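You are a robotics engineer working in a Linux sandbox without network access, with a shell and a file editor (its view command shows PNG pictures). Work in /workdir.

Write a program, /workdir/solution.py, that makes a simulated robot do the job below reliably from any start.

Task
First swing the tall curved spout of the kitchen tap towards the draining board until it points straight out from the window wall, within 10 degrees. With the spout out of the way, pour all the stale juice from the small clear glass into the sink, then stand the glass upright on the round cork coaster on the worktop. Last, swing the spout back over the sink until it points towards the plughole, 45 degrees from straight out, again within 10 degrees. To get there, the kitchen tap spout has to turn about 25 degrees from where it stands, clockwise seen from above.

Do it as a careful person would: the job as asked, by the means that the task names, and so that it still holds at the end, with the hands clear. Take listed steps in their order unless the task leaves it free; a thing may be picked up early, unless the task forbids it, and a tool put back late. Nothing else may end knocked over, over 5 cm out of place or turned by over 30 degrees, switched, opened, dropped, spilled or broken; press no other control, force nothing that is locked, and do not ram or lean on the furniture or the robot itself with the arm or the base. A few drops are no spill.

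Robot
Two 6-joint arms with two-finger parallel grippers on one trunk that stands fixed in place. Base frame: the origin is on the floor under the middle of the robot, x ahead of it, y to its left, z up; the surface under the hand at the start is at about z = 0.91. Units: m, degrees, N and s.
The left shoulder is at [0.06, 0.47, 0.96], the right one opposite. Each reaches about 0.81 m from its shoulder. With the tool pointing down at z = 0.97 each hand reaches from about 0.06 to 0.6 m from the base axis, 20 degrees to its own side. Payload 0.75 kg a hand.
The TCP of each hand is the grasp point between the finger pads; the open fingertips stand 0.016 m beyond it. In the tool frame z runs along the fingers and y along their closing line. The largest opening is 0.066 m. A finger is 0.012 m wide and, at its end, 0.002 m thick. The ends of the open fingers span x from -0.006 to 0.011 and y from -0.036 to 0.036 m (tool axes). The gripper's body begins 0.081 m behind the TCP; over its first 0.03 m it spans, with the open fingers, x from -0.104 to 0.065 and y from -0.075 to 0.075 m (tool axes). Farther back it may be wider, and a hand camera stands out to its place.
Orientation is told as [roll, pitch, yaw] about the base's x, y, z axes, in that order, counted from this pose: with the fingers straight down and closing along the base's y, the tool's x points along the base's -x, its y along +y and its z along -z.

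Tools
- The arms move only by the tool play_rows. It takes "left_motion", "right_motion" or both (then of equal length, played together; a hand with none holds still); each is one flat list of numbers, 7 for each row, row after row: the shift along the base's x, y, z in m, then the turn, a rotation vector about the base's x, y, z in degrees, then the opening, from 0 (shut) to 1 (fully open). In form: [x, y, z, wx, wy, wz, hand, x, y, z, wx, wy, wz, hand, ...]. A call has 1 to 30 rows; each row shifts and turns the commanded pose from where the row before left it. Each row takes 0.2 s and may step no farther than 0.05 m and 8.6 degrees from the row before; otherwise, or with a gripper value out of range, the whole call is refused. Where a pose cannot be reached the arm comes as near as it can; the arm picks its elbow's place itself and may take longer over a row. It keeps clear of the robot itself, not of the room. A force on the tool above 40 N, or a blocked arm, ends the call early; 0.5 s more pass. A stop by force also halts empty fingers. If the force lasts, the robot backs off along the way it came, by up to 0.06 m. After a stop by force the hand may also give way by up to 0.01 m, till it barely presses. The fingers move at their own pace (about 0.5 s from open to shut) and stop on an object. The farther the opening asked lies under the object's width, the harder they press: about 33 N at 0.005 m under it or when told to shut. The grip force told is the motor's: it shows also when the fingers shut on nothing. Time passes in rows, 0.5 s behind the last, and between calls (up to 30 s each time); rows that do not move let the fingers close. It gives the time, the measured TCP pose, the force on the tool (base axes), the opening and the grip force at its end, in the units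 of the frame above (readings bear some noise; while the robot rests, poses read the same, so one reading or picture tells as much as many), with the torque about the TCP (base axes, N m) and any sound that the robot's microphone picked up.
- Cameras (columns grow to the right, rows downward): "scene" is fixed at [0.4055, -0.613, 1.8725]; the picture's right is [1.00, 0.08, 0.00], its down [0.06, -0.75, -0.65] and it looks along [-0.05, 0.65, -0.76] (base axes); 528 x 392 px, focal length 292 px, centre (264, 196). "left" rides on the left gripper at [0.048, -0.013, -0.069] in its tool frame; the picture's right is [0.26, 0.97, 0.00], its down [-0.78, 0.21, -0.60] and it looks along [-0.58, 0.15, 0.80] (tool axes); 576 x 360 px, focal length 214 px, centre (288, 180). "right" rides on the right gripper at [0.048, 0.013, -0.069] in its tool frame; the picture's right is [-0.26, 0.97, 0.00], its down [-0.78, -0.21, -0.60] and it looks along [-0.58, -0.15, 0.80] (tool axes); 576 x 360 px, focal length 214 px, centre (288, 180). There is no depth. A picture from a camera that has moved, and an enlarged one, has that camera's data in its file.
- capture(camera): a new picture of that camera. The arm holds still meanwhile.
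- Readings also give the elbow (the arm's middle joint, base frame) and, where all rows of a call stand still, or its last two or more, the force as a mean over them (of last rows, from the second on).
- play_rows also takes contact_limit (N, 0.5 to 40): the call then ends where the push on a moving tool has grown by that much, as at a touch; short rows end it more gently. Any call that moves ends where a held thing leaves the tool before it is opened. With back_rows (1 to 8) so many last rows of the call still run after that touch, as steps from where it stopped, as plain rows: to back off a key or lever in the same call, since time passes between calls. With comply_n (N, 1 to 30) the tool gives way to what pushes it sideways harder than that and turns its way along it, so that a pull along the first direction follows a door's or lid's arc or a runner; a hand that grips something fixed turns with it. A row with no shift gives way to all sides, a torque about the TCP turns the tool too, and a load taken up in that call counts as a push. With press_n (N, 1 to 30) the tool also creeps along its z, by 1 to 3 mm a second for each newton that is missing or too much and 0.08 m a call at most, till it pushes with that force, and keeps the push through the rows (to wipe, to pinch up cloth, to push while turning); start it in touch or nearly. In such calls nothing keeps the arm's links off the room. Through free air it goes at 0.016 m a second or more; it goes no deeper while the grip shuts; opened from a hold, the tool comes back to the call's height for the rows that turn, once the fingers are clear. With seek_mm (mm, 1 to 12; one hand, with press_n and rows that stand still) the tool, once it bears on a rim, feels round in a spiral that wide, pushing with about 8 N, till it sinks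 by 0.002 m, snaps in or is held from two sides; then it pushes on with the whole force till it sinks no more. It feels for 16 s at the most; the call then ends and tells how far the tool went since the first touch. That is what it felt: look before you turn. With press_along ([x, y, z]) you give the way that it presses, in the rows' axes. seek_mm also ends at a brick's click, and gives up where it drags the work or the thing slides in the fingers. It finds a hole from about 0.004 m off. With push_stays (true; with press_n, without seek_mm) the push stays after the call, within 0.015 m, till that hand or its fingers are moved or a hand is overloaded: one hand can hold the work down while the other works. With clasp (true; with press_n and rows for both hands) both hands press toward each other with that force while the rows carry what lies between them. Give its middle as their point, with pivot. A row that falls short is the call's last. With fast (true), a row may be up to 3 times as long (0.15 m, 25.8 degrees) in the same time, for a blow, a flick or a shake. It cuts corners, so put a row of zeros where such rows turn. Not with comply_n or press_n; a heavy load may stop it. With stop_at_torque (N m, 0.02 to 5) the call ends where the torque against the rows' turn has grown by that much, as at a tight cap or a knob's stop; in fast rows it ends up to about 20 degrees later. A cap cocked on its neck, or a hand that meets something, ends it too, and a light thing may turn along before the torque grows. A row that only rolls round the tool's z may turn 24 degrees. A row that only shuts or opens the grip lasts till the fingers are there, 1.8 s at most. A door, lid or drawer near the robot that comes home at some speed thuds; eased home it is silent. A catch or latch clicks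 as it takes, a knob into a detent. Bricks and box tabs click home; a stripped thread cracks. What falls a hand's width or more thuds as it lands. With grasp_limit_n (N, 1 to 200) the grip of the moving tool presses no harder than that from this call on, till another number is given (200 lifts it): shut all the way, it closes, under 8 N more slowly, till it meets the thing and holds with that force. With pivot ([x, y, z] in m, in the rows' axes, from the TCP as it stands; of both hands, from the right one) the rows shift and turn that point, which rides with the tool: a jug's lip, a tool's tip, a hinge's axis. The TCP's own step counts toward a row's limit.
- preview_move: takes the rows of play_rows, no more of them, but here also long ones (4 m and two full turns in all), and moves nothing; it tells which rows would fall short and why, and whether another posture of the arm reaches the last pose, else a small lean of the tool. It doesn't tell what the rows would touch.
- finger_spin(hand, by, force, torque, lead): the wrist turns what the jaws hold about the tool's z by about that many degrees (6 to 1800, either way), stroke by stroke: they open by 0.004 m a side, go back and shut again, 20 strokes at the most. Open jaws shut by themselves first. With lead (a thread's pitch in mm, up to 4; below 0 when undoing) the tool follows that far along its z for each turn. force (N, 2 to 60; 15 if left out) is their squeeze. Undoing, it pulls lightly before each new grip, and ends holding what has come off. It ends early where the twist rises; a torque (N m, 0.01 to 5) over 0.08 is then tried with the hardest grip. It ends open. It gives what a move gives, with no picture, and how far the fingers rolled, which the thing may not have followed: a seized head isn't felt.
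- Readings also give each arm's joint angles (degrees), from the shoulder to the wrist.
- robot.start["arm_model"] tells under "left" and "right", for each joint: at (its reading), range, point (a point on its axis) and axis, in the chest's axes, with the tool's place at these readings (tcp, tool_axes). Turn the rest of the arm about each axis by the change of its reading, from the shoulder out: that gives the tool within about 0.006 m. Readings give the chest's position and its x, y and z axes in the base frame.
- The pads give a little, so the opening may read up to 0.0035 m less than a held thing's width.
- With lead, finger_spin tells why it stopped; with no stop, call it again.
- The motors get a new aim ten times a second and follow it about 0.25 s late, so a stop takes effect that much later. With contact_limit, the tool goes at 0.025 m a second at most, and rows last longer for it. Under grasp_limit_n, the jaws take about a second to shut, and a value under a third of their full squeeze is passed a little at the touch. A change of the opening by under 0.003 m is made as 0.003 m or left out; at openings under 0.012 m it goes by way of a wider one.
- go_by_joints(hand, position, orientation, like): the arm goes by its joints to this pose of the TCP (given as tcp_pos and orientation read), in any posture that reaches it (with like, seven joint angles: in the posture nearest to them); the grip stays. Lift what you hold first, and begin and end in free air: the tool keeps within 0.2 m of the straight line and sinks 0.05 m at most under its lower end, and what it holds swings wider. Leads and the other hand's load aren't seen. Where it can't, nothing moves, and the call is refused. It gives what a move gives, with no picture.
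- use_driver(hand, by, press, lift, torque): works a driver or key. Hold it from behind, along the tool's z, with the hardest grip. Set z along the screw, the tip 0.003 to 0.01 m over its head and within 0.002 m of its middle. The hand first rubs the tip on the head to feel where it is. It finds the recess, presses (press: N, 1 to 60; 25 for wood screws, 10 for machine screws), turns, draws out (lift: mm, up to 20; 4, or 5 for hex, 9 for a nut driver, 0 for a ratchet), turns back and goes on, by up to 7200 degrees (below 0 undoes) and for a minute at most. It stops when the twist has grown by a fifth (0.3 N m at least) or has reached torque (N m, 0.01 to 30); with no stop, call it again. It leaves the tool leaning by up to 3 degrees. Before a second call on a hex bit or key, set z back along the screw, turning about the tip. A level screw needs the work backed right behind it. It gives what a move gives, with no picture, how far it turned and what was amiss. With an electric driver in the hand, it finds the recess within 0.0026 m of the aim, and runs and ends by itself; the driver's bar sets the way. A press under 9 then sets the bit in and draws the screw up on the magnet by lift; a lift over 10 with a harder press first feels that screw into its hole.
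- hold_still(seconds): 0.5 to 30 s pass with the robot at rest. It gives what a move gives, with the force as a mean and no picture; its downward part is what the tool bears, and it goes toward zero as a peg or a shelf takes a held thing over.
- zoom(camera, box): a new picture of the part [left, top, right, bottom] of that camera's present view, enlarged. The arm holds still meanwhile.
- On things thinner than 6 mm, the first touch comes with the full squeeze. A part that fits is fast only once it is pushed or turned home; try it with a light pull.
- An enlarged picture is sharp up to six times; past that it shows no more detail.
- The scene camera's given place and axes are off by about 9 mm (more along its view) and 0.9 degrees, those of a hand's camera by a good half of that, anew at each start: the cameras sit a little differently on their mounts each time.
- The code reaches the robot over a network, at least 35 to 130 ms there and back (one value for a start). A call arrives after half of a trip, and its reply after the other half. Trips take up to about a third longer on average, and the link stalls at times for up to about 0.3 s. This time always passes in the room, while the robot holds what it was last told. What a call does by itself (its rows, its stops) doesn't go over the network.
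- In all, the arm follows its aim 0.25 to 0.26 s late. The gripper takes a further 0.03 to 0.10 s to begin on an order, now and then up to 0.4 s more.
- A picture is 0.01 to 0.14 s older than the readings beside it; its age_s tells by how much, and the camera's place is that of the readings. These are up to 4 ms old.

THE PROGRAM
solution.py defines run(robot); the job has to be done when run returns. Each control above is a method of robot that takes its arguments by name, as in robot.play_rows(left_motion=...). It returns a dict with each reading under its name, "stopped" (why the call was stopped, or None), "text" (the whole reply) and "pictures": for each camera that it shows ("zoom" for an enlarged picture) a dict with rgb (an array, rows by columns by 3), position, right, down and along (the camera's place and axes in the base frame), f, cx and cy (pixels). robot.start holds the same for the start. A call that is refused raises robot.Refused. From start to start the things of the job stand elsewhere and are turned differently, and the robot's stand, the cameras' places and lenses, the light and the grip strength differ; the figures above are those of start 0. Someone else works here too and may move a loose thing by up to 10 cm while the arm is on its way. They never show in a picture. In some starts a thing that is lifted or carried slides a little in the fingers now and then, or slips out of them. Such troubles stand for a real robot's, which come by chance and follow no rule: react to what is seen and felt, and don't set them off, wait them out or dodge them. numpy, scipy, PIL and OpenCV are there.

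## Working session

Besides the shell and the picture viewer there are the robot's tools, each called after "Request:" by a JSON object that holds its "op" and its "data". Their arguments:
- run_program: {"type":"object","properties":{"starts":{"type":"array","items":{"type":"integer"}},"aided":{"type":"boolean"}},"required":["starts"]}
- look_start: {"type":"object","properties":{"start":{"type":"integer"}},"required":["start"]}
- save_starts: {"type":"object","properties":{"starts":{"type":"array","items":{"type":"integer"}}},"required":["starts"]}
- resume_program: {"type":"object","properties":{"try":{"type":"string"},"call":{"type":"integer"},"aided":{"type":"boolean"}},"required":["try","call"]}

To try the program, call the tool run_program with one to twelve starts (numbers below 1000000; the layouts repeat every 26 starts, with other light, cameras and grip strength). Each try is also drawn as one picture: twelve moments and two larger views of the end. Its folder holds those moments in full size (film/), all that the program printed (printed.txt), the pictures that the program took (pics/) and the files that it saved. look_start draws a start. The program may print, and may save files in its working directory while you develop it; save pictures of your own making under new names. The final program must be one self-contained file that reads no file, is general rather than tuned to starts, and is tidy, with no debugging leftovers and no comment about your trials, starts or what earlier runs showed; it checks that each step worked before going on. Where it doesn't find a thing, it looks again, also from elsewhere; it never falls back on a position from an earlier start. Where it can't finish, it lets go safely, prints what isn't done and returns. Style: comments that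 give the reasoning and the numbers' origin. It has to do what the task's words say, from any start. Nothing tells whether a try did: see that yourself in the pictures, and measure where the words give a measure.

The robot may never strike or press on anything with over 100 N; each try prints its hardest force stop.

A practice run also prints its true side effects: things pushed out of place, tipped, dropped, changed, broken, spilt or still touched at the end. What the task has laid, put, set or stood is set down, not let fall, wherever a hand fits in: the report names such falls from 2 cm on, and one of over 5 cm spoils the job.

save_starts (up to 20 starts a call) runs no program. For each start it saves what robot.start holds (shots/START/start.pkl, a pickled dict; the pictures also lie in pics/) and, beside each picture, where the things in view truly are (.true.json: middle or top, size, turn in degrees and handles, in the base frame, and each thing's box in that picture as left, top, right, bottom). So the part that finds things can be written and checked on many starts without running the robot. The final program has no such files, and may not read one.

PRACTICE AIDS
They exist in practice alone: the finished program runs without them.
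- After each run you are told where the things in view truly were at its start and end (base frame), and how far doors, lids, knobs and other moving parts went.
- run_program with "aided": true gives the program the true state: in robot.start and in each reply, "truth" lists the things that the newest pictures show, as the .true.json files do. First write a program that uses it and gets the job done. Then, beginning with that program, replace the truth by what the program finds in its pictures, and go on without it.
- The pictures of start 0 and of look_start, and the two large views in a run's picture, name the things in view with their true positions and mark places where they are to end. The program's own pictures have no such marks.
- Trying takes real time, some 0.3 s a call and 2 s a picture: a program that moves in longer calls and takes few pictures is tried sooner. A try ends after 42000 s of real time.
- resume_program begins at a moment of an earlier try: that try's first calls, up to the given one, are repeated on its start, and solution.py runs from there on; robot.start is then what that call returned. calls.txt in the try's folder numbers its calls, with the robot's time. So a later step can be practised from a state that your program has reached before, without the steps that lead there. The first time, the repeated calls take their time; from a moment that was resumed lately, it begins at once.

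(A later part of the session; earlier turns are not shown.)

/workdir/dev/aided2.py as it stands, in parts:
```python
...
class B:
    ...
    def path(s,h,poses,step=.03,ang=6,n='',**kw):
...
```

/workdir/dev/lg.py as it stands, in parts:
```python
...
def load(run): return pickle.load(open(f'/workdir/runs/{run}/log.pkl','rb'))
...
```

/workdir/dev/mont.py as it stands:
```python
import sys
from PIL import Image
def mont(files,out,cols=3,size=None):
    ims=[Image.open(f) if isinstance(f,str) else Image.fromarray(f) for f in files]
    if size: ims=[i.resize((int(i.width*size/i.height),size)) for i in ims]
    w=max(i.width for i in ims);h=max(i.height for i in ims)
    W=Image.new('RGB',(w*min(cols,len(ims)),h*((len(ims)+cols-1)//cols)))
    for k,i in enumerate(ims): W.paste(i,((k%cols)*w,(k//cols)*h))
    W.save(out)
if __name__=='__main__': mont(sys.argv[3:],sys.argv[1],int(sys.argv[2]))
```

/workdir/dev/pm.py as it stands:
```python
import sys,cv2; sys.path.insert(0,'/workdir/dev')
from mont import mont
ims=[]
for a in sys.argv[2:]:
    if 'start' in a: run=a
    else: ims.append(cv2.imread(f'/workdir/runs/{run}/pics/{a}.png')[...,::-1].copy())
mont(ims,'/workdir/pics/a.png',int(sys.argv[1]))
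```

```bash
cd /workdir && python - <<'EOF'
import json,glob,numpy as np
for s in range(2002,2028):
    d=json.load(open(f'/workdir/shots/{s}/pics/000_scene.true.json'))
    for t in d['things']:
        if t['name']=='small glass':
            p=t['centre']; print(s,s%26,np.round(p,3),round(np.degrees(np.arctan2(p[1]+.47,p[0]-.06))),round(np.hypot(p[1]+.47,p[0]-.06),2))
EOF
```

```text
2002 0 [ 0.359 -0.223  0.948] 40 0.39
2003 1 [ 0.32  -0.176  0.948] 49 0.39
2004 2 [ 0.314 -0.067  0.948] 58 0.48
2005 3 [ 0.306 -0.205  0.948] 47 0.36
2006 4 [ 0.313 -0.084  0.948] 57 0.46
2007 5 [ 0.295 -0.153  0.948] 53 0.39
2008 6 [ 0.291 -0.2    0.948] 49 0.36
2009 7 [ 0.38  -0.257  0.948] 34 0.38
2010 8 [ 0.317 -0.033  0.948] 60 0.51
2011 9 [ 0.312 -0.188  0.948] 48 0.38
2012 10 [ 0.334 -0.057  0.948] 56 0.5
2013 11 [ 0.41  -0.202  0.948] 37 0.44
2014 12 [ 0.304 -0.086  0.948] 58 0.45
2015 13 [ 0.308 -0.228  0.948] 44 0.35
2016 14 [ 0.317 -0.207  0.948] 46 0.37
2017 15 [ 0.281 -0.118  0.948] 58 0.42
2018 16 [ 0.286 -0.01   0.948] 64 0.51
2019 17 [ 0.29  -0.104  0.948] 58 0.43
2020 18 [ 0.344 -0.235  0.948] 40 0.37
2021 19 [ 0.38  -0.194  0.948] 41 0.42
2022 20 [ 0.313 -0.245  0.948] 42 0.34
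2023 21 [ 0.298 -0.152  0.948] 53 0.4
2024 22 [ 0.325 -0.08   0.948] 56 0.47
2025 23 [ 0.315 -0.218  0.948] 45 0.36
2026 24 [ 0.303 -0.205  0.948] 47 0.36
2027 25 [ 0.322 -0.223  0.948] 43 0.36
```

Request:
{"op": "run_program", "data": {"starts": [1104,2018,2010,2020]}}

```text
start 1104: the program ran to its end; ended at 153 s after 100 calls; force stops 0; side effects: none; picture: runs/035_start1104/film.png
truly, at the start (base frame, m): kitchen tap spout middle [0.696, 0.309, 1.279], turned to 25.0 degrees (shut 0.0, open 60.0); small glass middle [0.304, -0.086, 0.948], turned 158.0 degrees; kitchen sink top [0.56, 0.098, 0.748], turned -90.0 degrees; coaster middle [0.473, -0.238, 0.913], turned 147.0 degrees; cutlery top drawer middle [0.476, -0.458, 0.779], slid to 0.0 (shut 0.0, open 0.42); dish cloth middle [0.667, 0.489, 0.932], its own corners [[0.576, 0.519, 0.918], [0.657, 0.452, 0.918], [0.791, 0.464, 0.918], [0.705, 0.522, 0.957]], 28% lying open
truly, at the end (base frame, m): kitchen tap spout middle [0.709, 0.289, 1.279], turned to 41.5 degrees (shut 0.0, open 60.0); small glass middle [0.469, -0.245, 0.954], turned 141.0 degrees; kitchen sink top [0.56, 0.098, 0.748], turned -90.0 degrees; coaster middle [0.473, -0.238, 0.913], turned 147.0 degrees; cutlery top drawer middle [0.476, -0.458, 0.779], slid to 0.0 (shut 0.0, open 0.42)
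truly, parts that move: kitchen tap spout turns from 0 (shut) to 60 (open) degrees: 25 at the start, 1.1 to 41.5 on the way, 41.5 at the end; cutlery top drawer slides from 0 (shut) to 420 (open) mm: 0 at the start, 0 to 0 on the way, 0 at the end; kitchen tap lever turns from 0 (shut) to 40 (open) degrees: 0 at the start, 0 to 0 on the way, 0 at the end
glimpse coaster scene [ 0.476 -0.237  0.916] hand az -0.0
glimpse glass of juice right None hand az -0.0
glimpse glass of juice right None hand az 45.0
glimpse glass of juice right [ 0.288 -0.108  0.91 ] hand az 64.0
Done: the juice is poured out, the glass is on the coaster and the spout is back over the sink.

start 2018: the program ran to its end; ended at 143 s after 94 calls; force stops 0; side effects: none; picture: runs/035_start2018/film.png
truly, at the start (base frame, m): kitchen tap spout middle [0.696, 0.309, 1.279], turned to 25.0 degrees (shut 0.0, open 60.0); small glass middle [0.286, -0.01, 0.948], turned 128.0 degrees; kitchen sink top [0.56, 0.098, 0.748], turned -90.0 degrees; coaster middle [0.485, -0.211, 0.913], turned -80.0 degrees; cutlery top drawer middle [0.476, -0.458, 0.779], slid to 0.0 (shut 0.0, open 0.42); dish cloth middle [0.667, 0.489, 0.932], its own corners [[0.576, 0.519, 0.918], [0.657, 0.452, 0.918], [0.791, 0.464, 0.918], [0.705, 0.522, 0.957]], 28% lying open
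truly, at the end (base frame, m): kitchen tap spout middle [0.713, 0.285, 1.279], turned to 45.4 degrees (shut 0.0, open 60.0); small glass middle [0.476, -0.216, 0.954], turned 96.0 degrees; kitchen sink top [0.56, 0.098, 0.748], turned -90.0 degrees; coaster middle [0.485, -0.211, 0.913], turned -80.0 degrees; cutlery top drawer middle [0.476, -0.458, 0.779], slid to 0.0 (shut 0.0, open 0.42); dish cloth middle [0.667, 0.489, 0.932], its own corners [[0.576, 0.519, 0.918], [0.657, 0.452, 0.918], [0.791, 0.464, 0.918], [0.705, 0.522, 0.957]], 28% lying open
truly, parts that move: kitchen tap spout turns from 0 (shut) to 60 (open) degrees: 25 at the start, 3.3 to 45.4 on the way, 45.4 at the end; cutlery top drawer slides from 0 (shut) to 420 (open) mm: 0 at the start, 0 to 0 on the way, 0 at the end; kitchen tap lever turns from 0 (shut) to 40 (open) degrees: 0 at the start, 0 to 0 on the way, 0 at the end; washing machine start button slides from 0 (shut) to 2 (open) mm: -0 at the start, -0 to -0 on the way, -0 at the end; sink cupboard door turns from 0 (shut) to 98 (open) degrees: 0 at the start, 0 to 0 on the way, 0 at the end
glimpse coaster scene [ 0.473 -0.215  0.916] hand az 0.0
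glimpse glass of juice right None hand az 0.0
glimpse glass of juice right [ 0.274 -0.017  0.91 ] hand az 45.0
Done: the juice is poured out, the glass is on the coaster and the spout is back over the sink.

start 2010: the program ran to its end; ended at 150 s after 100 calls; force stops 0; side effects: none; picture: runs/035_start2010/film.png
truly, at the start (base frame, m): kitchen tap spout middle [0.696, 0.309, 1.279], turned to 25.0 degrees (shut 0.0, open 60.0); small glass middle [0.317, -0.033, 0.948], turned -61.0 degrees; kitchen sink top [0.56, 0.098, 0.748], turned -90.0 degrees; coaster middle [0.337, -0.438, 0.913], turned -80.0 degrees; cutlery top drawer middle [0.476, -0.458, 0.779], slid to 0.0 (shut 0.0, open 0.42); dish cloth middle [0.667, 0.489, 0.932], its own corners [[0.576, 0.519, 0.918], [0.657, 0.452, 0.918], [0.791, 0.464, 0.918], [0.705, 0.522, 0.957]], 28% lying open
truly, at the end (base frame, m): kitchen tap spout middle [0.711, 0.288, 1.279], turned to 43.1 degrees (shut 0.0, open 60.0); small glass middle [0.333, -0.437, 0.954], turned -113.0 degrees; kitchen sink top [0.56, 0.098, 0.748], turned -90.0 degrees; coaster middle [0.337, -0.438, 0.913], turned -80.0 degrees; cutlery top drawer middle [0.476, -0.458, 0.779], slid to 0.0 (shut 0.0, open 0.42)
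truly, parts that move: kitchen tap spout turns from 0 (shut) to 60 (open) degrees: 25 at the start, 2.4 to 43.1 on the way, 43.1 at the end; cutlery top drawer slides from 0 (shut) to 420 (open) mm: 0 at the start, 0 to 0 on the way, 0 at the end; kitchen tap lever turns from 0 (shut) to 40 (open) degrees: 0 at the start, 0 to 0 on the way, 0 at the end; cutlery second drawer slides from 0 (shut) to 420 (open) mm: 0 at the start, 0 to 0 on the way, 0 at the end
glimpse coaster scene [ 0.328 -0.425  0.916] hand az -0.0
glimpse glass of juice right None hand az -0.0
glimpse glass of juice right None hand az 45.0
glimpse glass of juice right [ 0.324 -0.018  0.91 ] hand az 64.0
Done: the juice is poured out, the glass is on the coaster and the spout is back over the sink.

start 2020: the program ran to its end; ended at 150 s after 100 calls; force stops 0; side effects: none; picture: runs/035_start2020/film.png
truly, at the start (base frame, m): kitchen tap spout middle [0.696, 0.309, 1.279], turned to 25.0 degrees (shut 0.0, open 60.0); small glass middle [0.344, -0.235, 0.948], turned 128.0 degrees; kitchen sink top [0.56, 0.098, 0.748], turned -90.0 degrees; coaster middle [0.503, -0.274, 0.913], turned -66.0 degrees; cutlery top drawer middle [0.476, -0.458, 0.779], slid to 0.0 (shut 0.0, open 0.42); dish cloth middle [0.667, 0.489, 0.932], its own corners [[0.576, 0.519, 0.918], [0.657, 0.452, 0.918], [0.791, 0.464, 0.918], [0.705, 0.522, 0.957]], 28% lying open
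truly, at the end (base frame, m): kitchen tap spout middle [0.71, 0.289, 1.279], turned to 42.2 degrees (shut 0.0, open 60.0); small glass middle [0.5, -0.284, 0.954], turned 106.0 degrees; kitchen sink top [0.56, 0.098, 0.748], turned -90.0 degrees; coaster middle [0.503, -0.274, 0.913], turned -66.0 degrees; cutlery top drawer middle [0.476, -0.458, 0.779], slid to 0.0 (shut 0.0, open 0.42); dish cloth middle [0.667, 0.489, 0.932], its own corners [[0.576, 0.519, 0.918], [0.657, 0.452, 0.918], [0.791, 0.464, 0.918], [0.705, 0.522, 0.957]], 28% lying open
truly, parts that move: kitchen tap spout turns from 0 (shut) to 60 (open) degrees: 25 at the start, 1 to 42.2 on the way, 42.2 at the end; cutlery top drawer slides from 0 (shut) to 420 (open) mm: 0 at the start, 0 to 0 on the way, 0 at the end; kitchen tap lever turns from 0 (shut) to 40 (open) degrees: 0 at the start, 0 to 0 on the way, 0 at the end; cutlery second drawer slides from 0 (shut) to 420 (open) mm: 0 at the start, 0 to 0 on the way, 0 at the end
glimpse coaster scene [ 0.528 -0.272  0.916] hand az -0.0
glimpse glass of juice right [ 0.342 -0.234  0.91 ] hand az -0.0
Done: the juice is poured out, the glass is on the coaster and the spout is back over the sink.
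```

```bash
cd /workdir && cp dev/main.py solution.py && md5sum solution.py && tail -14 solution.py
```

```text
01ada4e2943711062e0c0fcb19a28f5f  solution.py
        self.left.park()


def run(robot):
    job = Job(robot)
    try:
        job.do()
        print("Done: the juice is poured out, the glass is on the coaster and the spout is back over the sink.")
    except (Trouble, robot.Refused) as reason:
        print(f"Stopped: {reason}. Not done: {'; '.join(job.to_do)}.")
        try:
            job.let_go()
        except (Trouble, robot.Refused) as hindrance:
            print(f"The hands could not be cleared: {hindrance}.")
```

Request:
{"op": "run_program", "data": {"starts": [1107,1108,1109,1110,1111,1112,1113,1114,1115,1116,1117,1118]}}

```text
start 1107: the program ran to its end; ended at 151 s after 98 calls; force stops 0; side effects: none; picture: runs/036_start1107/film.png
truly, at the start (base frame, m): kitchen tap spout middle [0.696, 0.309, 1.279], turned to 25.0 degrees (shut 0.0, open 60.0); small glass middle [0.281, -0.118, 0.948], turned 0.0 degrees; kitchen sink top [0.56, 0.098, 0.748], turned -90.0 degrees; coaster middle [0.419, -0.368, 0.913], turned 163.0 degrees; cutlery top drawer middle [0.476, -0.458, 0.779], slid to 0.0 (shut 0.0, open 0.42); dish cloth middle [0.667, 0.489, 0.932], its own corners [[0.576, 0.519, 0.918], [0.657, 0.452, 0.918], [0.791, 0.464, 0.918], [0.705, 0.522, 0.957]], 28% lying open
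truly, at the end (base frame, m): kitchen tap spout middle [0.711, 0.288, 1.279], turned to 43.1 degrees (shut 0.0, open 60.0); small glass middle [0.417, -0.369, 0.954], turned -47.0 degrees; kitchen sink top [0.56, 0.098, 0.748], turned -90.0 degrees; coaster middle [0.419, -0.368, 0.913], turned 163.0 degrees; cutlery top drawer middle [0.476, -0.458, 0.779], slid to 0.0 (shut 0.0, open 0.42); dish cloth middle [0.667, 0.489, 0.932], its own corners [[0.576, 0.519, 0.918], [0.657, 0.452, 0.918], [0.791, 0.464, 0.918], [0.705, 0.522, 0.957]], 28% lying open
truly, parts that move: kitchen tap spout turns from 0 (shut) to 60 (open) degrees: 25 at the start, 2.9 to 43.1 on the way, 43.1 at the end; cutlery top drawer slides from 0 (shut) to 420 (open) mm: 0 at the start, 0 to 0 on the way, 0 at the end; kitchen tap lever turns from 0 (shut) to 40 (open) degrees: 0 at the start, 0 to 0 on the way, 0 at the end; cutlery second drawer slides from 0 (shut) to 420 (open) mm: 0 at the start, 0 to 0 on the way, 0 at the end
Done: the juice is poured out, the glass is on the coaster and the spout is back over the sink.

start 1108: the program ran to its end; ended at 151 s after 95 calls; force stops 0; side effects: none; picture: runs/036_start1108/film.png
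truly, at the start (base frame, m): kitchen tap spout middle [0.696, 0.309, 1.279], turned to 25.0 degrees (shut 0.0, open 60.0); small glass middle [0.286, -0.01, 0.948], turned 128.0 degrees; kitchen sink top [0.56, 0.098, 0.748], turned -90.0 degrees; coaster middle [0.485, -0.211, 0.913], turned -80.0 degrees; cutlery top drawer middle [0.476, -0.458, 0.779], slid to 0.0 (shut 0.0, open 0.42); dish cloth middle [0.667, 0.489, 0.932], its own corners [[0.576, 0.519, 0.918], [0.657, 0.452, 0.918], [0.791, 0.464, 0.918], [0.705, 0.522, 0.957]], 28% lying open
truly, at the end (base frame, m): kitchen tap spout middle [0.711, 0.287, 1.279], turned to 43.9 degrees (shut 0.0, open 60.0); small glass middle [0.478, -0.216, 0.954], turned 96.0 degrees; kitchen sink top [0.56, 0.098, 0.748], turned -90.0 degrees; coaster middle [0.485, -0.211, 0.913], turned -80.0 degrees; cutlery top drawer middle [0.476, -0.458, 0.779], slid to 0.0 (shut 0.0, open 0.42); dish cloth middle [0.667, 0.489, 0.932], its own corners [[0.576, 0.519, 0.918], [0.657, 0.452, 0.918], [0.791, 0.464, 0.918], [0.705, 0.522, 0.957]], 28% lying open
truly, parts that move: kitchen tap spout turns from 0 (shut) to 60 (open) degrees: 25 at the start, 4.1 to 43.9 on the way, 43.9 at the end; cutlery top drawer slides from 0 (shut) to 420 (open) mm: 0 at the start, 0 to 0 on the way, 0 at the end; kitchen tap lever turns from 0 (shut) to 40 (open) degrees: 0 at the start, 0 to 0 on the way, 0 at the end; sink cupboard door turns from 0 (shut) to 98 (open) degrees: 0 at the start, 0 to 0 on the way, 0 at the end; cutlery second drawer slides from 0 (shut) to 420 (open) mm: 0 at the start, 0 to 0 on the way, 0 at the end
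Done: the juice is poured out, the glass is on the coaster and the spout is back over the sink.

start 1109: the program ran to its end; ended at 158 s after 98 calls; force stops 0; side effects: none; picture: runs/036_start1109/film.png
truly, at the start (base frame, m): kitchen tap spout middle [0.696, 0.309, 1.279], turned to 25.0 degrees (shut 0.0, open 60.0); small glass middle [0.29, -0.104, 0.948], turned -84.0 degrees; kitchen sink top [0.56, 0.098, 0.748], turned -90.0 degrees; coaster middle [0.432, -0.285, 0.913], turned 148.0 degrees; cutlery top drawer middle [0.476, -0.458, 0.779], slid to 0.0 (shut 0.0, open 0.42); dish cloth middle [0.667, 0.489, 0.932], its own corners [[0.576, 0.519, 0.918], [0.657, 0.452, 0.918], [0.791, 0.464, 0.918], [0.705, 0.522, 0.957]], 28% lying open
truly, at the end (base frame, m): kitchen tap spout middle [0.71, 0.289, 1.279], turned to 42.0 degrees (shut 0.0, open 60.0); small glass middle [0.419, -0.287, 0.954], turned -116.0 degrees; kitchen sink top [0.56, 0.098, 0.748], turned -90.0 degrees; coaster middle [0.432, -0.285, 0.913], turned 148.0 degrees; cutlery top drawer middle [0.476, -0.458, 0.779], slid to 0.0 (shut 0.0, open 0.42); dish cloth middle [0.667, 0.489, 0.932], its own corners [[0.576, 0.519, 0.918], [0.657, 0.452, 0.918], [0.791, 0.464, 0.918], [0.705, 0.522, 0.957]], 28% lying open
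truly, parts that move: kitchen tap spout turns from 0 (shut) to 60 (open) degrees: 25 at the start, 1.5 to 42 on the way, 42 at the end; cutlery top drawer slides from 0 (shut) to 420 (open) mm: 0 at the start, 0 to 0 on the way, 0 at the end; kitchen tap lever turns from 0 (shut) to 40 (open) degrees: 0 at the start, 0 to 0 on the way, 0 at the end; cutlery second drawer slides from 0 (shut) to 420 (open) mm: 0 at the start, 0 to 0 on the way, 0 at the end
Done: the juice is poured out, the glass is on the coaster and the spout is back over the sink.

start 1110: the program ran to its end; ended at 146 s after 91 calls; force stops 0; side effects: none; picture: runs/036_start1110/film.png
truly, at the start (base frame, m): kitchen tap spout middle [0.696, 0.309, 1.279], turned to 25.0 degrees (shut 0.0, open 60.0); small glass middle [0.344, -0.235, 0.948], turned 128.0 degrees; kitchen sink top [0.56, 0.098, 0.748], turned -90.0 degrees; coaster middle [0.503, -0.274, 0.913], turned -66.0 degrees; cutlery top drawer middle [0.476, -0.458, 0.779], slid to 0.0 (shut 0.0, open 0.42); dish cloth middle [0.667, 0.489, 0.932], its own corners [[0.576, 0.519, 0.918], [0.657, 0.452, 0.918], [0.791, 0.464, 0.918], [0.705, 0.522, 0.957]], 28% lying open
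truly, at the end (base frame, m): kitchen tap spout middle [0.71, 0.288, 1.279], turned to 42.5 degrees (shut 0.0, open 60.0); small glass middle [0.496, -0.283, 0.954], turned 97.0 degrees; kitchen sink top [0.56, 0.098, 0.748], turned -90.0 degrees; coaster middle [0.502, -0.274, 0.913], turned -66.0 degrees; cutlery top drawer middle [0.476, -0.458, 0.779], slid to 0.0 (shut 0.0, open 0.42); dish cloth middle [0.667, 0.489, 0.932], its own corners [[0.576, 0.519, 0.918], [0.657, 0.452, 0.918], [0.791, 0.464, 0.918], [0.705, 0.522, 0.957]], 28% lying open
truly, parts that move: kitchen tap spout turns from 0 (shut) to 60 (open) degrees: 25 at the start, 1.2 to 42.5 on the way, 42.5 at the end; cutlery top drawer slides from 0 (shut) to 420 (open) mm: 0 at the start, 0 to 0 on the way, 0 at the end; kitchen tap lever turns from 0 (shut) to 40 (open) degrees: 0 at the start, 0 to 0 on the way, 0 at the end
Done: the juice is poured out, the glass is on the coaster and the spout is back over the sink.

start 1111: the program ran to its end; ended at 151 s after 99 calls; force stops 0; side effects: none; picture: runs/036_start1111/film.png
truly, at the start (base frame, m): kitchen tap spout middle [0.696, 0.309, 1.279], turned to 25.0 degrees (shut 0.0, open 60.0); small glass middle [0.38, -0.194, 0.948], turned 117.0 degrees; kitchen sink top [0.56, 0.098, 0.748], turned -90.0 degrees; coaster middle [0.386, -0.371, 0.913], turned 10.0 degrees; cutlery top drawer middle [0.476, -0.458, 0.779], slid to 0.0 (shut 0.0, open 0.42); dish cloth middle [0.667, 0.489, 0.932], its own corners [[0.576, 0.519, 0.918], [0.657, 0.452, 0.918], [0.791, 0.464, 0.918], [0.705, 0.522, 0.957]], 28% lying open
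truly, at the end (base frame, m): kitchen tap spout middle [0.711, 0.287, 1.279], turned to 43.5 degrees (shut 0.0, open 60.0); small glass middle [0.382, -0.368, 0.954], turned 92.0 degrees; kitchen sink top [0.56, 0.098, 0.748], turned -90.0 degrees; coaster middle [0.386, -0.371, 0.913], turned 10.0 degrees; cutlery top drawer middle [0.476, -0.458, 0.779], slid to 0.0 (shut 0.0, open 0.42); dish cloth middle [0.667, 0.489, 0.932], its own corners [[0.576, 0.519, 0.918], [0.657, 0.452, 0.918], [0.791, 0.464, 0.918], [0.705, 0.522, 0.957]], 28% lying open
truly, parts that move: kitchen tap spout turns from 0 (shut) to 60 (open) degrees: 25 at the start, 2.8 to 43.5 on the way, 43.5 at the end; cutlery top drawer slides from 0 (shut) to 420 (open) mm: 0 at the start, 0 to 0 on the way, 0 at the end; kitchen tap lever turns from 0 (shut) to 40 (open) degrees: 0 at the start, 0 to 0 on the way, 0 at the end; cutlery second drawer slides from 0 (shut) to 420 (open) mm: 0 at the start, 0 to 0 on the way, 0 at the end
Done: the juice is poured out, the glass is on the coaster and the spout is back over the sink.

start 1112: the program ran to its end; ended at 152 s after 99 calls; force stops 0; side effects: none; picture: runs/036_start1112/film.png
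truly, at the start (base frame, m): kitchen tap spout middle [0.696, 0.309, 1.279], turned to 25.0 degrees (shut 0.0, open 60.0); small glass middle [0.313, -0.245, 0.948], turned -83.0 degrees; coaster middle [0.434, -0.31, 0.913], turned 130.0 degrees; cutlery top drawer middle [0.476, -0.458, 0.779], slid to 0.0 (shut 0.0, open 0.42); dish cloth middle [0.667, 0.489, 0.932], its own corners [[0.576, 0.519, 0.918], [0.657, 0.452, 0.918], [0.791, 0.464, 0.918], [0.705, 0.522, 0.957]], 28% lying open
truly, at the end (base frame, m): kitchen tap spout middle [0.711, 0.287, 1.279], turned to 43.7 degrees (shut 0.0, open 60.0); small glass middle [0.419, -0.31, 0.954], turned -89.0 degrees; coaster middle [0.434, -0.31, 0.913], turned 130.0 degrees; cutlery top drawer middle [0.476, -0.458, 0.779], slid to 0.0 (shut 0.0, open 0.42); dish cloth middle [0.667, 0.489, 0.932], its own corners [[0.576, 0.519, 0.918], [0.657, 0.452, 0.918], [0.791, 0.464, 0.918], [0.705, 0.522, 0.957]], 28% lying open
truly, parts that move: kitchen tap spout turns from 0 (shut) to 60 (open) degrees: 25 at the start, 3.6 to 43.7 on the way, 43.7 at the end; cutlery top drawer slides from 0 (shut) to 420 (open) mm: 0 at the start, 0 to 0 on the way, 0 at the end; kitchen tap lever turns from 0 (shut) to 40 (open) degrees: 0 at the start, 0 to 0 on the way, 0 at the end; cutlery second drawer slides from 0 (shut) to 420 (open) mm: 0 at the start, 0 to 0 on the way, 0 at the end
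Done: the juice is poured out, the glass is on the coaster and the spout is back over the sink.

start 1113: the program ran to its end; ended at 149 s after 91 calls; force stops 0; side effects: none; picture: runs/036_start1113/film.png
truly, at the start (base frame, m): kitchen tap spout middle [0.696, 0.309, 1.279], turned to 25.0 degrees (shut 0.0, open 60.0); small glass middle [0.298, -0.152, 0.948], turned 81.0 degrees; kitchen sink top [0.56, 0.098, 0.748], turned -90.0 degrees; coaster middle [0.483, -0.236, 0.913], turned 33.0 degrees; cutlery top drawer middle [0.476, -0.458, 0.779], slid to 0.0 (shut 0.0, open 0.42); dish cloth middle [0.667, 0.489, 0.932], its own corners [[0.576, 0.519, 0.918], [0.657, 0.452, 0.918], [0.791, 0.464, 0.918], [0.705, 0.522, 0.957]], 28% lying open
truly, at the end (base frame, m): kitchen tap spout middle [0.712, 0.286, 1.279], turned to 44.4 degrees (shut 0.0, open 60.0); small glass middle [0.488, -0.24, 0.954], turned 54.0 degrees; kitchen sink top [0.56, 0.098, 0.748], turned -90.0 degrees; coaster middle [0.483, -0.236, 0.913], turned 33.0 degrees; cutlery top drawer middle [0.476, -0.458, 0.779], slid to 0.0 (shut 0.0, open 0.42); dish cloth middle [0.667, 0.489, 0.932], its own corners [[0.576, 0.519, 0.918], [0.657, 0.452, 0.918], [0.791, 0.464, 0.918], [0.705, 0.522, 0.957]], 28% lying open
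truly, parts that move: kitchen tap spout turns from 0 (shut) to 60 (open) degrees: 25 at the start, 3.3 to 44.4 on the way, 44.4 at the end; cutlery top drawer slides from 0 (shut) to 420 (open) mm: 0 at the start, 0 to 0 on the way, 0 at the end; kitchen tap lever turns from 0 (shut) to 40 (open) degrees: 0 at the start, 0 to 0 on the way, 0 at the end; cutlery second drawer slides from 0 (shut) to 420 (open) mm: 0 at the start, 0 to 0 on the way, 0 at the end
Done: the juice is poured out, the glass is on the coaster and the spout is back over the sink.

start 1114: the program ran to its end; ended at 152 s after 99 calls; force stops 0; side effects: none; picture: runs/036_start1114/film.png
truly, at the start (base frame, m): kitchen tap spout middle [0.696, 0.309, 1.279], turned to 25.0 degrees (shut 0.0, open 60.0); small glass middle [0.325, -0.08, 0.948], turned -173.0 degrees; kitchen sink top [0.56, 0.098, 0.748], turned -90.0 degrees; coaster middle [0.5, -0.36, 0.913], turned 121.0 degrees; cutlery top drawer middle [0.476, -0.458, 0.779], slid to 0.0 (shut 0.0, open 0.42); dish cloth middle [0.667, 0.489, 0.932], its own corners [[0.576, 0.519, 0.918], [0.657, 0.452, 0.918], [0.791, 0.464, 0.918], [0.705, 0.522, 0.957]], 28% lying open
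truly, at the end (base frame, m): kitchen tap spout middle [0.71, 0.288, 1.279], turned to 42.5 degrees (shut 0.0, open 60.0); small glass middle [0.5, -0.36, 0.954], turned 144.0 degrees; kitchen sink top [0.56, 0.098, 0.748], turned -90.0 degrees; coaster middle [0.5, -0.36, 0.913], turned 121.0 degrees; cutlery top drawer middle [0.476, -0.458, 0.779], slid to 0.0 (shut 0.0, open 0.42); dish cloth middle [0.667, 0.489, 0.932], its own corners [[0.576, 0.519, 0.918], [0.657, 0.452, 0.918], [0.791, 0.464, 0.918], [0.705, 0.522, 0.957]], 28% lying open
truly, parts that move: kitchen tap spout turns from 0 (shut) to 60 (open) degrees: 25 at the start, 0.8 to 42.5 on the way, 42.5 at the end; cutlery top drawer slides from 0 (shut) to 420 (open) mm: 0 at the start, 0 to 0 on the way, 0 at the end; kitchen tap lever turns from 0 (shut) to 40 (open) degrees: 0 at the start, 0 to 0 on the way, 0 at the end; cutlery second drawer slides from 0 (shut) to 420 (open) mm: 0 at the start, 0 to 0 on the way, 0 at the end
Done: the juice is poured out, the glass is on the coaster and the spout is back over the sink.

start 1115: the program ran to its end; ended at 149 s after 94 calls; force stops 0; side effects: none; picture: runs/036_start1115/film.png
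truly, at the start (base frame, m): kitchen tap spout middle [0.696, 0.309, 1.279], turned to 25.0 degrees (shut 0.0, open 60.0); small glass middle [0.315, -0.218, 0.948], turned -125.0 degrees; kitchen sink top [0.56, 0.098, 0.748], turned -90.0 degrees; coaster middle [0.414, -0.237, 0.913], turned -18.0 degrees; cutlery top drawer middle [0.476, -0.458, 0.779], slid to 0.0 (shut 0.0, open 0.42); dish cloth middle [0.667, 0.489, 0.932], its own corners [[0.576, 0.519, 0.918], [0.657, 0.452, 0.918], [0.791, 0.464, 0.918], [0.705, 0.522, 0.957]], 28% lying open
truly, at the end (base frame, m): kitchen tap spout middle [0.709, 0.29, 1.279], turned to 41.1 degrees (shut 0.0, open 60.0); small glass middle [0.411, -0.24, 0.954], turned -136.0 degrees; kitchen sink top [0.56, 0.098, 0.748], turned -90.0 degrees; coaster middle [0.414, -0.237, 0.913], turned -18.0 degrees; cutlery top drawer middle [0.476, -0.458, 0.779], slid to 0.0 (shut 0.0, open 0.42); dish cloth middle [0.667, 0.489, 0.932], its own corners [[0.576, 0.519, 0.918], [0.657, 0.452, 0.918], [0.791, 0.464, 0.918], [0.705, 0.522, 0.957]], 28% lying open
truly, parts that move: kitchen tap spout turns from 0 (shut) to 60 (open) degrees: 25 at the start, -0.2 to 41.1 on the way, 41.1 at the end; cutlery top drawer slides from 0 (shut) to 420 (open) mm: 0 at the start, 0 to 0 on the way, 0 at the end; kitchen tap lever turns from 0 (shut) to 40 (open) degrees: 0 at the start, 0 to 0 on the way, 0 at the end
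Done: the juice is poured out, the glass is on the coaster and the spout is back over the sink.

start 1116: the program ran to its end; ended at 153 s after 106 calls; force stops 0; side effects: none; picture: runs/036_start1116/film.png
truly, at the start (base frame, m): kitchen tap spout middle [0.696, 0.309, 1.279], turned to 25.0 degrees (shut 0.0, open 60.0); small glass middle [0.303, -0.205, 0.948], turned -42.0 degrees; kitchen sink top [0.56, 0.098, 0.748], turned -90.0 degrees; coaster middle [0.368, -0.398, 0.913], turned 25.0 degrees; cutlery top drawer middle [0.476, -0.458, 0.779], slid to 0.0 (shut 0.0, open 0.42); dish cloth middle [0.667, 0.489, 0.932], its own corners [[0.576, 0.519, 0.918], [0.657, 0.452, 0.918], [0.791, 0.464, 0.918], [0.705, 0.522, 0.957]], 28% lying open
truly, at the end (base frame, m): kitchen tap spout middle [0.711, 0.288, 1.279], turned to 43.0 degrees (shut 0.0, open 60.0); small glass middle [0.363, -0.4, 0.954], turned -76.0 degrees; kitchen sink top [0.56, 0.098, 0.748], turned -90.0 degrees; coaster middle [0.368, -0.398, 0.913], turned 25.0 degrees; cutlery top drawer middle [0.476, -0.458, 0.779], slid to 0.0 (shut 0.0, open 0.42); dish cloth middle [0.667, 0.489, 0.932], its own corners [[0.576, 0.519, 0.918], [0.657, 0.452, 0.918], [0.791, 0.464, 0.918], [0.705, 0.522, 0.957]], 28% lying open
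truly, parts that move: kitchen tap spout turns from 0 (shut) to 60 (open) degrees: 25 at the start, 3.4 to 43 on the way, 43 at the end; cutlery top drawer slides from 0 (shut) to 420 (open) mm: 0 at the start, 0 to 0 on the way, 0 at the end; kitchen tap lever turns from 0 (shut) to 40 (open) degrees: 0 at the start, 0 to 0 on the way, 0 at the end
Done: the juice is poured out, the glass is on the coaster and the spout is back over the sink.

start 1117: the program ran to its end; ended at 155 s after 97 calls; force stops 0; side effects: none; picture: runs/036_start1117/film.png
truly, at the start (base frame, m): kitchen tap spout middle [0.696, 0.309, 1.279], turned to 25.0 degrees (shut 0.0, open 60.0); small glass middle [0.322, -0.223, 0.948], turned -63.0 degrees; kitchen sink top [0.56, 0.098, 0.748], turned -90.0 degrees; coaster middle [0.356, -0.395, 0.913], turned -115.0 degrees; cutlery top drawer middle [0.476, -0.458, 0.779], slid to 0.0 (shut 0.0, open 0.42); dish cloth middle [0.667, 0.489, 0.932], its own corners [[0.576, 0.519, 0.918], [0.657, 0.452, 0.918], [0.791, 0.464, 0.918], [0.705, 0.522, 0.957]], 28% lying open
truly, at the end (base frame, m): kitchen tap spout middle [0.711, 0.287, 1.279], turned to 43.9 degrees (shut 0.0, open 60.0); small glass middle [0.35, -0.401, 0.954], turned -97.0 degrees; coaster middle [0.356, -0.395, 0.913], turned -115.0 degrees; cutlery top drawer middle [0.476, -0.458, 0.779], slid to 0.0 (shut 0.0, open 0.42); dish cloth middle [0.667, 0.489, 0.932], its own corners [[0.576, 0.519, 0.918], [0.657, 0.452, 0.918], [0.791, 0.464, 0.918], [0.705, 0.522, 0.957]], 28% lying open
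truly, parts that move: kitchen tap spout turns from 0 (shut) to 60 (open) degrees: 25 at the start, 3.9 to 43.9 on the way, 43.9 at the end; cutlery top drawer slides from 0 (shut) to 420 (open) mm: 0 at the start, 0 to 0 on the way, 0 at the end; kitchen tap lever turns from 0 (shut) to 40 (open) degrees: 0 at the start, 0 to 0 on the way, 0 at the end; cutlery second drawer slides from 0 (shut) to 420 (open) mm: 0 at the start, 0 to 0 on the way, 0 at the end
Done: the juice is poured out, the glass is on the coaster and the spout is back over the sink.

start 1118: the program ran to its end; ended at 195 s after 134 calls; force stops 0; side effects: none; picture: runs/036_start1118/film.png
truly, at the start (base frame, m): kitchen tap spout middle [0.696, 0.309, 1.279], turned to 25.0 degrees (shut 0.0, open 60.0); small glass middle [0.359, -0.223, 0.948], turned 163.0 degrees; kitchen sink top [0.56, 0.098, 0.748], turned -90.0 degrees; coaster middle [0.503, -0.347, 0.913], turned -178.0 degrees; cutlery top drawer middle [0.476, -0.458, 0.779], slid to 0.0 (shut 0.0, open 0.42); dish cloth middle [0.667, 0.489, 0.932], its own corners [[0.576, 0.519, 0.918], [0.657, 0.452, 0.918], [0.791, 0.464, 0.918], [0.705, 0.522, 0.957]], 28% lying open
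truly, at the end (base frame, m): kitchen tap spout middle [0.713, 0.285, 1.279], turned to 45.3 degrees (shut 0.0, open 60.0); small glass middle [0.505, -0.347, 0.954], turned 120.0 degrees; kitchen sink top [0.56, 0.098, 0.748], turned -90.0 degrees; coaster middle [0.503, -0.347, 0.913], turned -178.0 degrees; cutlery top drawer middle [0.476, -0.458, 0.779], slid to 0.0 (shut 0.0, open 0.42)
truly, parts that move: kitchen tap spout turns from 0 (shut) to 60 (open) degrees: 25 at the start, 4.6 to 45.3 on the way, 45.3 at the end; cutlery top drawer slides from 0 (shut) to 420 (open) mm: 0 at the start, 0 to 0 on the way, 0 at the end; kitchen tap lever turns from 0 (shut) to 40 (open) degrees: 0 at the start, 0 to 0 on the way, 0 at the end
Done: the juice is poured out, the glass is on the coaster and the spout is back over the sink.
```

```bash
cd /workdir && python - <<'EOF'
import glob,cv2,sys
sys.path.insert(0,'dev')
from mont import mont
ims=[]
for r in sorted(glob.glob('runs/036_*')):
    z=sorted(glob.glob(r+'/pics/*_zoom.png'))
    print(r,[x[-12:-9] for x in z])
    im=cv2.imread(z[-3])[...,::-1].copy(); im=cv2.resize(im,(420,312))
    cv2.putText(im,r[-4:],(5,25),0,0.9,(255,255,255),2); ims.append(im)
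mont(ims,'pics/a.png',4)
EOF
cut -c1-60 runs/036_start1118/calls.txt | awk '{printf "%s:%s:%s ", $1,$2,$4}'; ls runs/036_start1118/pics | grep png | tr '\n' ' '
```

```text
runs/036_start1107 ['003', '005', '006', '027', '097', '099', '120']
runs/036_start1108 ['003', '005', '006', '028', '093', '096', '117']
runs/036_start1109 ['003', '005', '006', '028', '097', '099', '119']
runs/036_start1110 ['003', '005', '006', '028', '089', '091', '112']
runs/036_start1111 ['003', '005', '006', '029', '098', '100', '121']
runs/036_start1112 ['003', '005', '006', '027', '097', '099', '120']
runs/036_start1113 ['003', '005', '006', '028', '089', '091', '112']
runs/036_start1114 ['003', '005', '006', '028', '098', '100', '121']
runs/036_start1115 ['003', '005', '006', '028', '092', '094', '115']
runs/036_start1116 ['003', '005', '006', '007', '028', '030', '031', '033', '034', '037', '103', '105', '126']
runs/036_start1117 ['003', '005', '006', '029', '096', '098', '119']
runs/036_start1118 ['003', '005', '006', '027', '138', '140', '160']
1:0.1:capture 2:0.5:capture 3:0.8:zoom 4:1.2:capture 5:1.5:zoom 6:1.9:zoom 7:6.8:play_rows 8:6.9:capture 9:9.2:play_rows 10:9.3:capture 11:11.7:play_rows 12:11.7:capture 13:14.1:play_rows 14:14.1:capture 15:16.1:play_rows 16:17.9:play_rows 17:20.8:play_rows 18:23.8:play_rows 19:24.9:play_rows 20:27.5:play_rows 21:29.3:play_rows 22:32.5:play_rows 23:32.5:zoom 24:40.1:play_rows 25:40.2:capture 26:42.3:play_rows 27:42.3:capture 28:43.8:play_rows 29:43.8:capture 30:45.5:play_rows 31:46.3:play_rows 32:46.3:capture 33:47.6:play_rows 34:48.5:play_rows 35:49.3:play_rows 36:49.4:capture 37:50.9:play_rows 38:51.6:play_rows 39:53.0:play_rows 40:54.4:play_rows 41:55.3:play_rows 42:56.9:play_rows 43:58.6:play_rows 44:60.2:play_rows 45:61.7:play_rows 46:63.3:play_rows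 47:70.1:play_rows 48:74.4:play_rows 49:77.4:play_rows 50:82.7:play_rows 51:82.8:capture 52:84.8:play_rows 53:86.3:play_rows 54:87.9:play_rows 55:89.4:play_rows 56:91.0:play_rows 57:92.6:play_rows 58:92.6:capture 59:95.0:play_rows 60:96.5:play_rows 61:98.1:play_rows 62:99.6:play_rows 63:100.6:play_rows 64:101.5:play_rows 65:102.5:play_rows 66:103.5:play_rows 67:104.4:play_rows 68:105.4:play_rows 69:106.3:play_rows 70:107.3:play_rows 71:108.2:play_rows 72:109.2:play_rows 73:110.1:play_rows 74:111.1:play_rows 75:113.3:play_rows 76:115.0:play_rows 77:116.2:play_rows 78:117.6:play_rows 79:117.6:capture 80:120.4:play_rows 81:120.5:capture 82:121.9:play_rows 83:122.0:capture 84:123.6:play_rows 85:124.4:play_rows 86:124.4:capture 87:125.7:play_rows 88:125.8:capture 89:127.2:play_rows 90:128.6:play_rows 91:129.9:play_rows 92:130.9:play_rows 93:132.7:play_rows 94:134.2:play_rows 95:135.9:play_rows 96:137.4:play_rows 97:137.5:capture 98:139.9:play_rows 99:141.5:play_rows 100:142.4:play_rows 101:143.4:play_rows 102:144.3:play_rows 103:145.3:play_rows 104:146.2:play_rows 105:147.2:play_rows 106:148.2:play_rows 107:149.1:play_rows 108:150.1:play_rows 109:151.0:play_rows 110:152.0:play_rows 111:153.8:play_rows 112:155.5:play_rows 113:156.7:play_rows 114:158.8:play_rows 115:158.9:zoom 116:159.8:play_rows 117:159.9:zoom 118:168.0:play_rows 119:168.0:capture 120:170.3:play_rows 121:170.3:capture 122:172.7:play_rows 123:172.7:capture 124:175.1:play_rows 125:175.2:capture 126:177.2:play_rows 127:178.9:play_rows 128:181.9:play_rows 129:186.8:play_rows 130:187.8:play_rows 131:189.3:play_rows 132:191.3:play_rows 133:194.5:play_rows 134:194.5:zoom 000_left.png 000_right.png 000_scene.png 001_scene.png 002_scene.png 003_zoom.png 004_scene.png 005_zoom.png 006_zoom.png 009_left.png 011_left.png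 013_left.png 016_left.png 027_zoom.png 030_right.png 032_right.png 034_right.png 038_right.png 042_right.png 063_right.png 071_right.png 096_right.png 099_right.png 101_right.png 104_right.png 106_right.png 117_right.png 138_zoom.png 140_zoom.png 143_left.png 145_left.png 147_left.png 149_left.png 160_zoom.png 
```

View /workdir/pics/a.png

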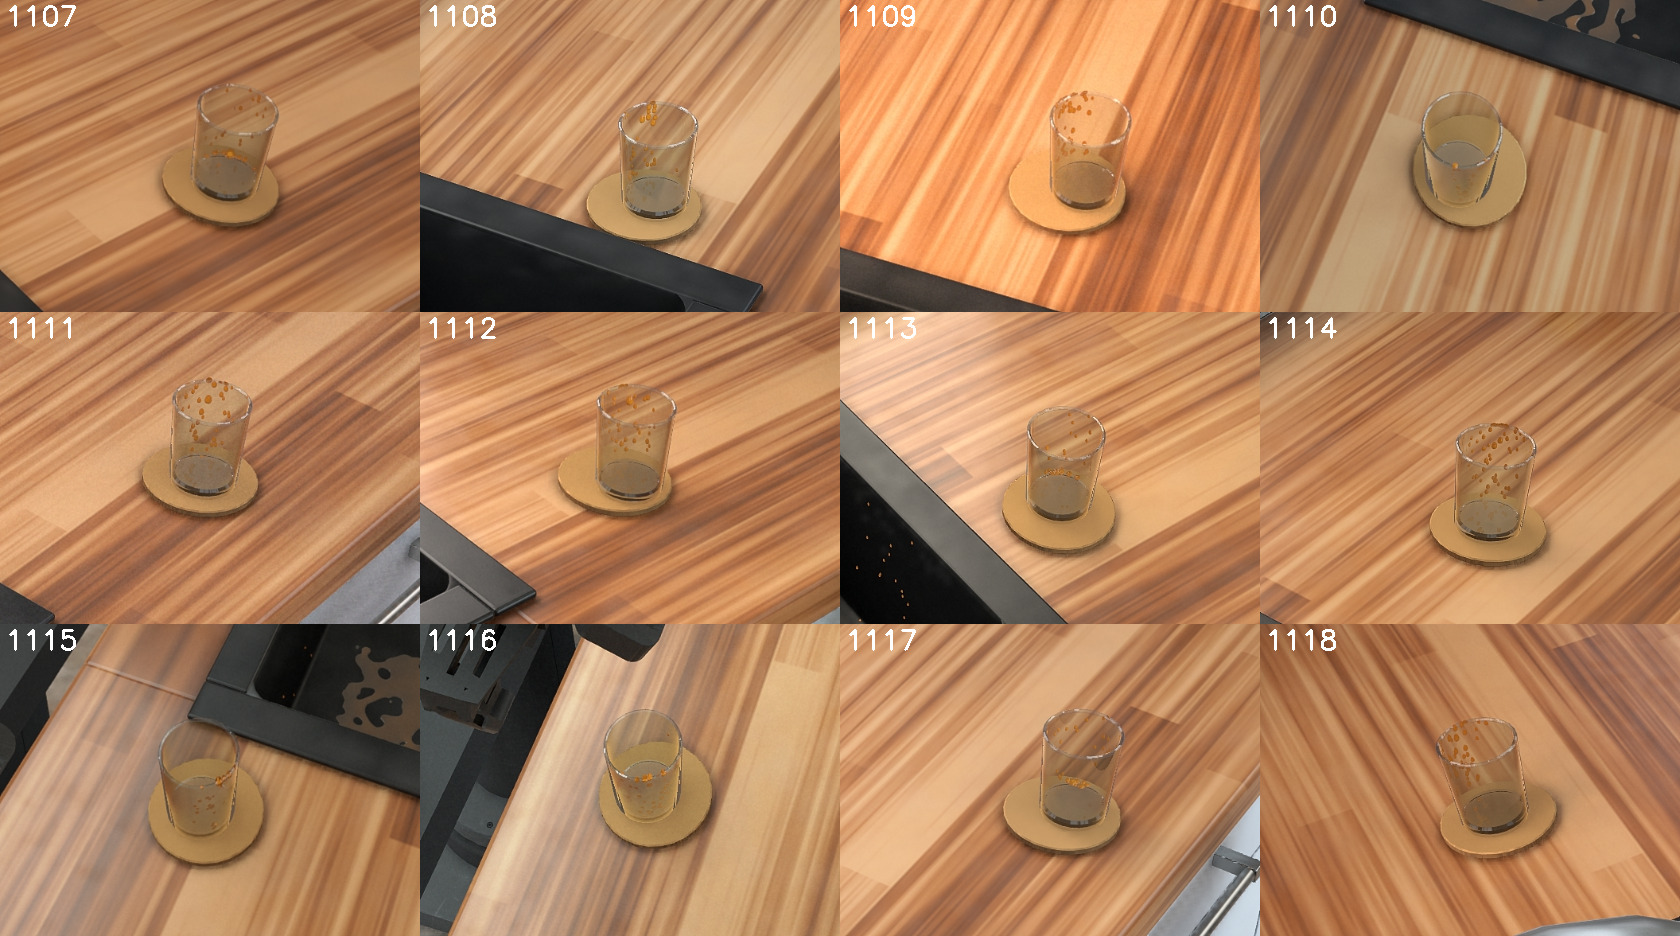

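View /workdir/runs/036_start1118/film.png

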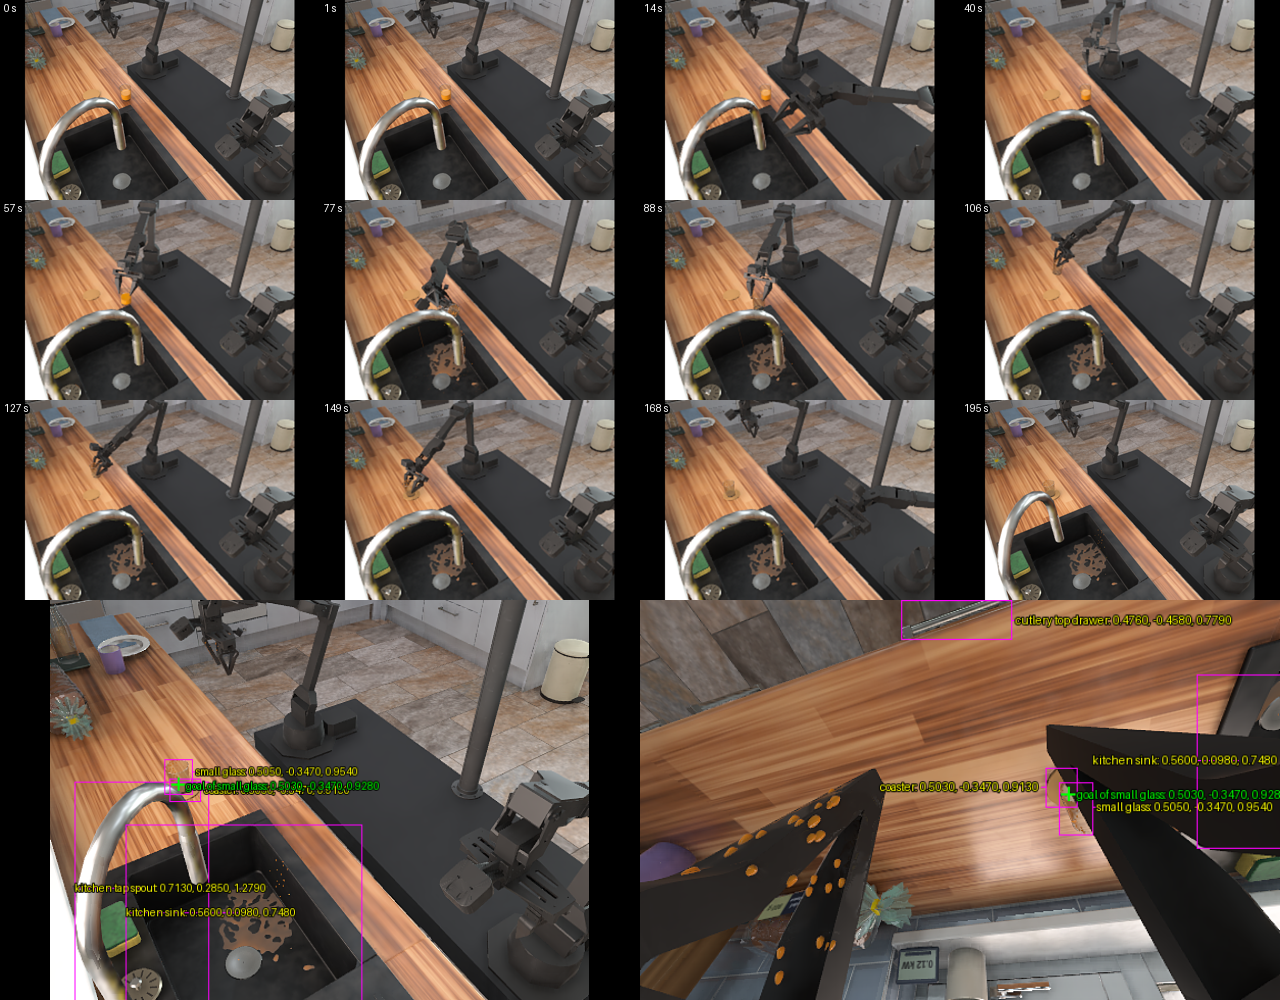

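```bash
cd /workdir && python dev/pm.py 2 036_start1118 042_right 063_right 071_right 117_right
```

```text
(no output)
```

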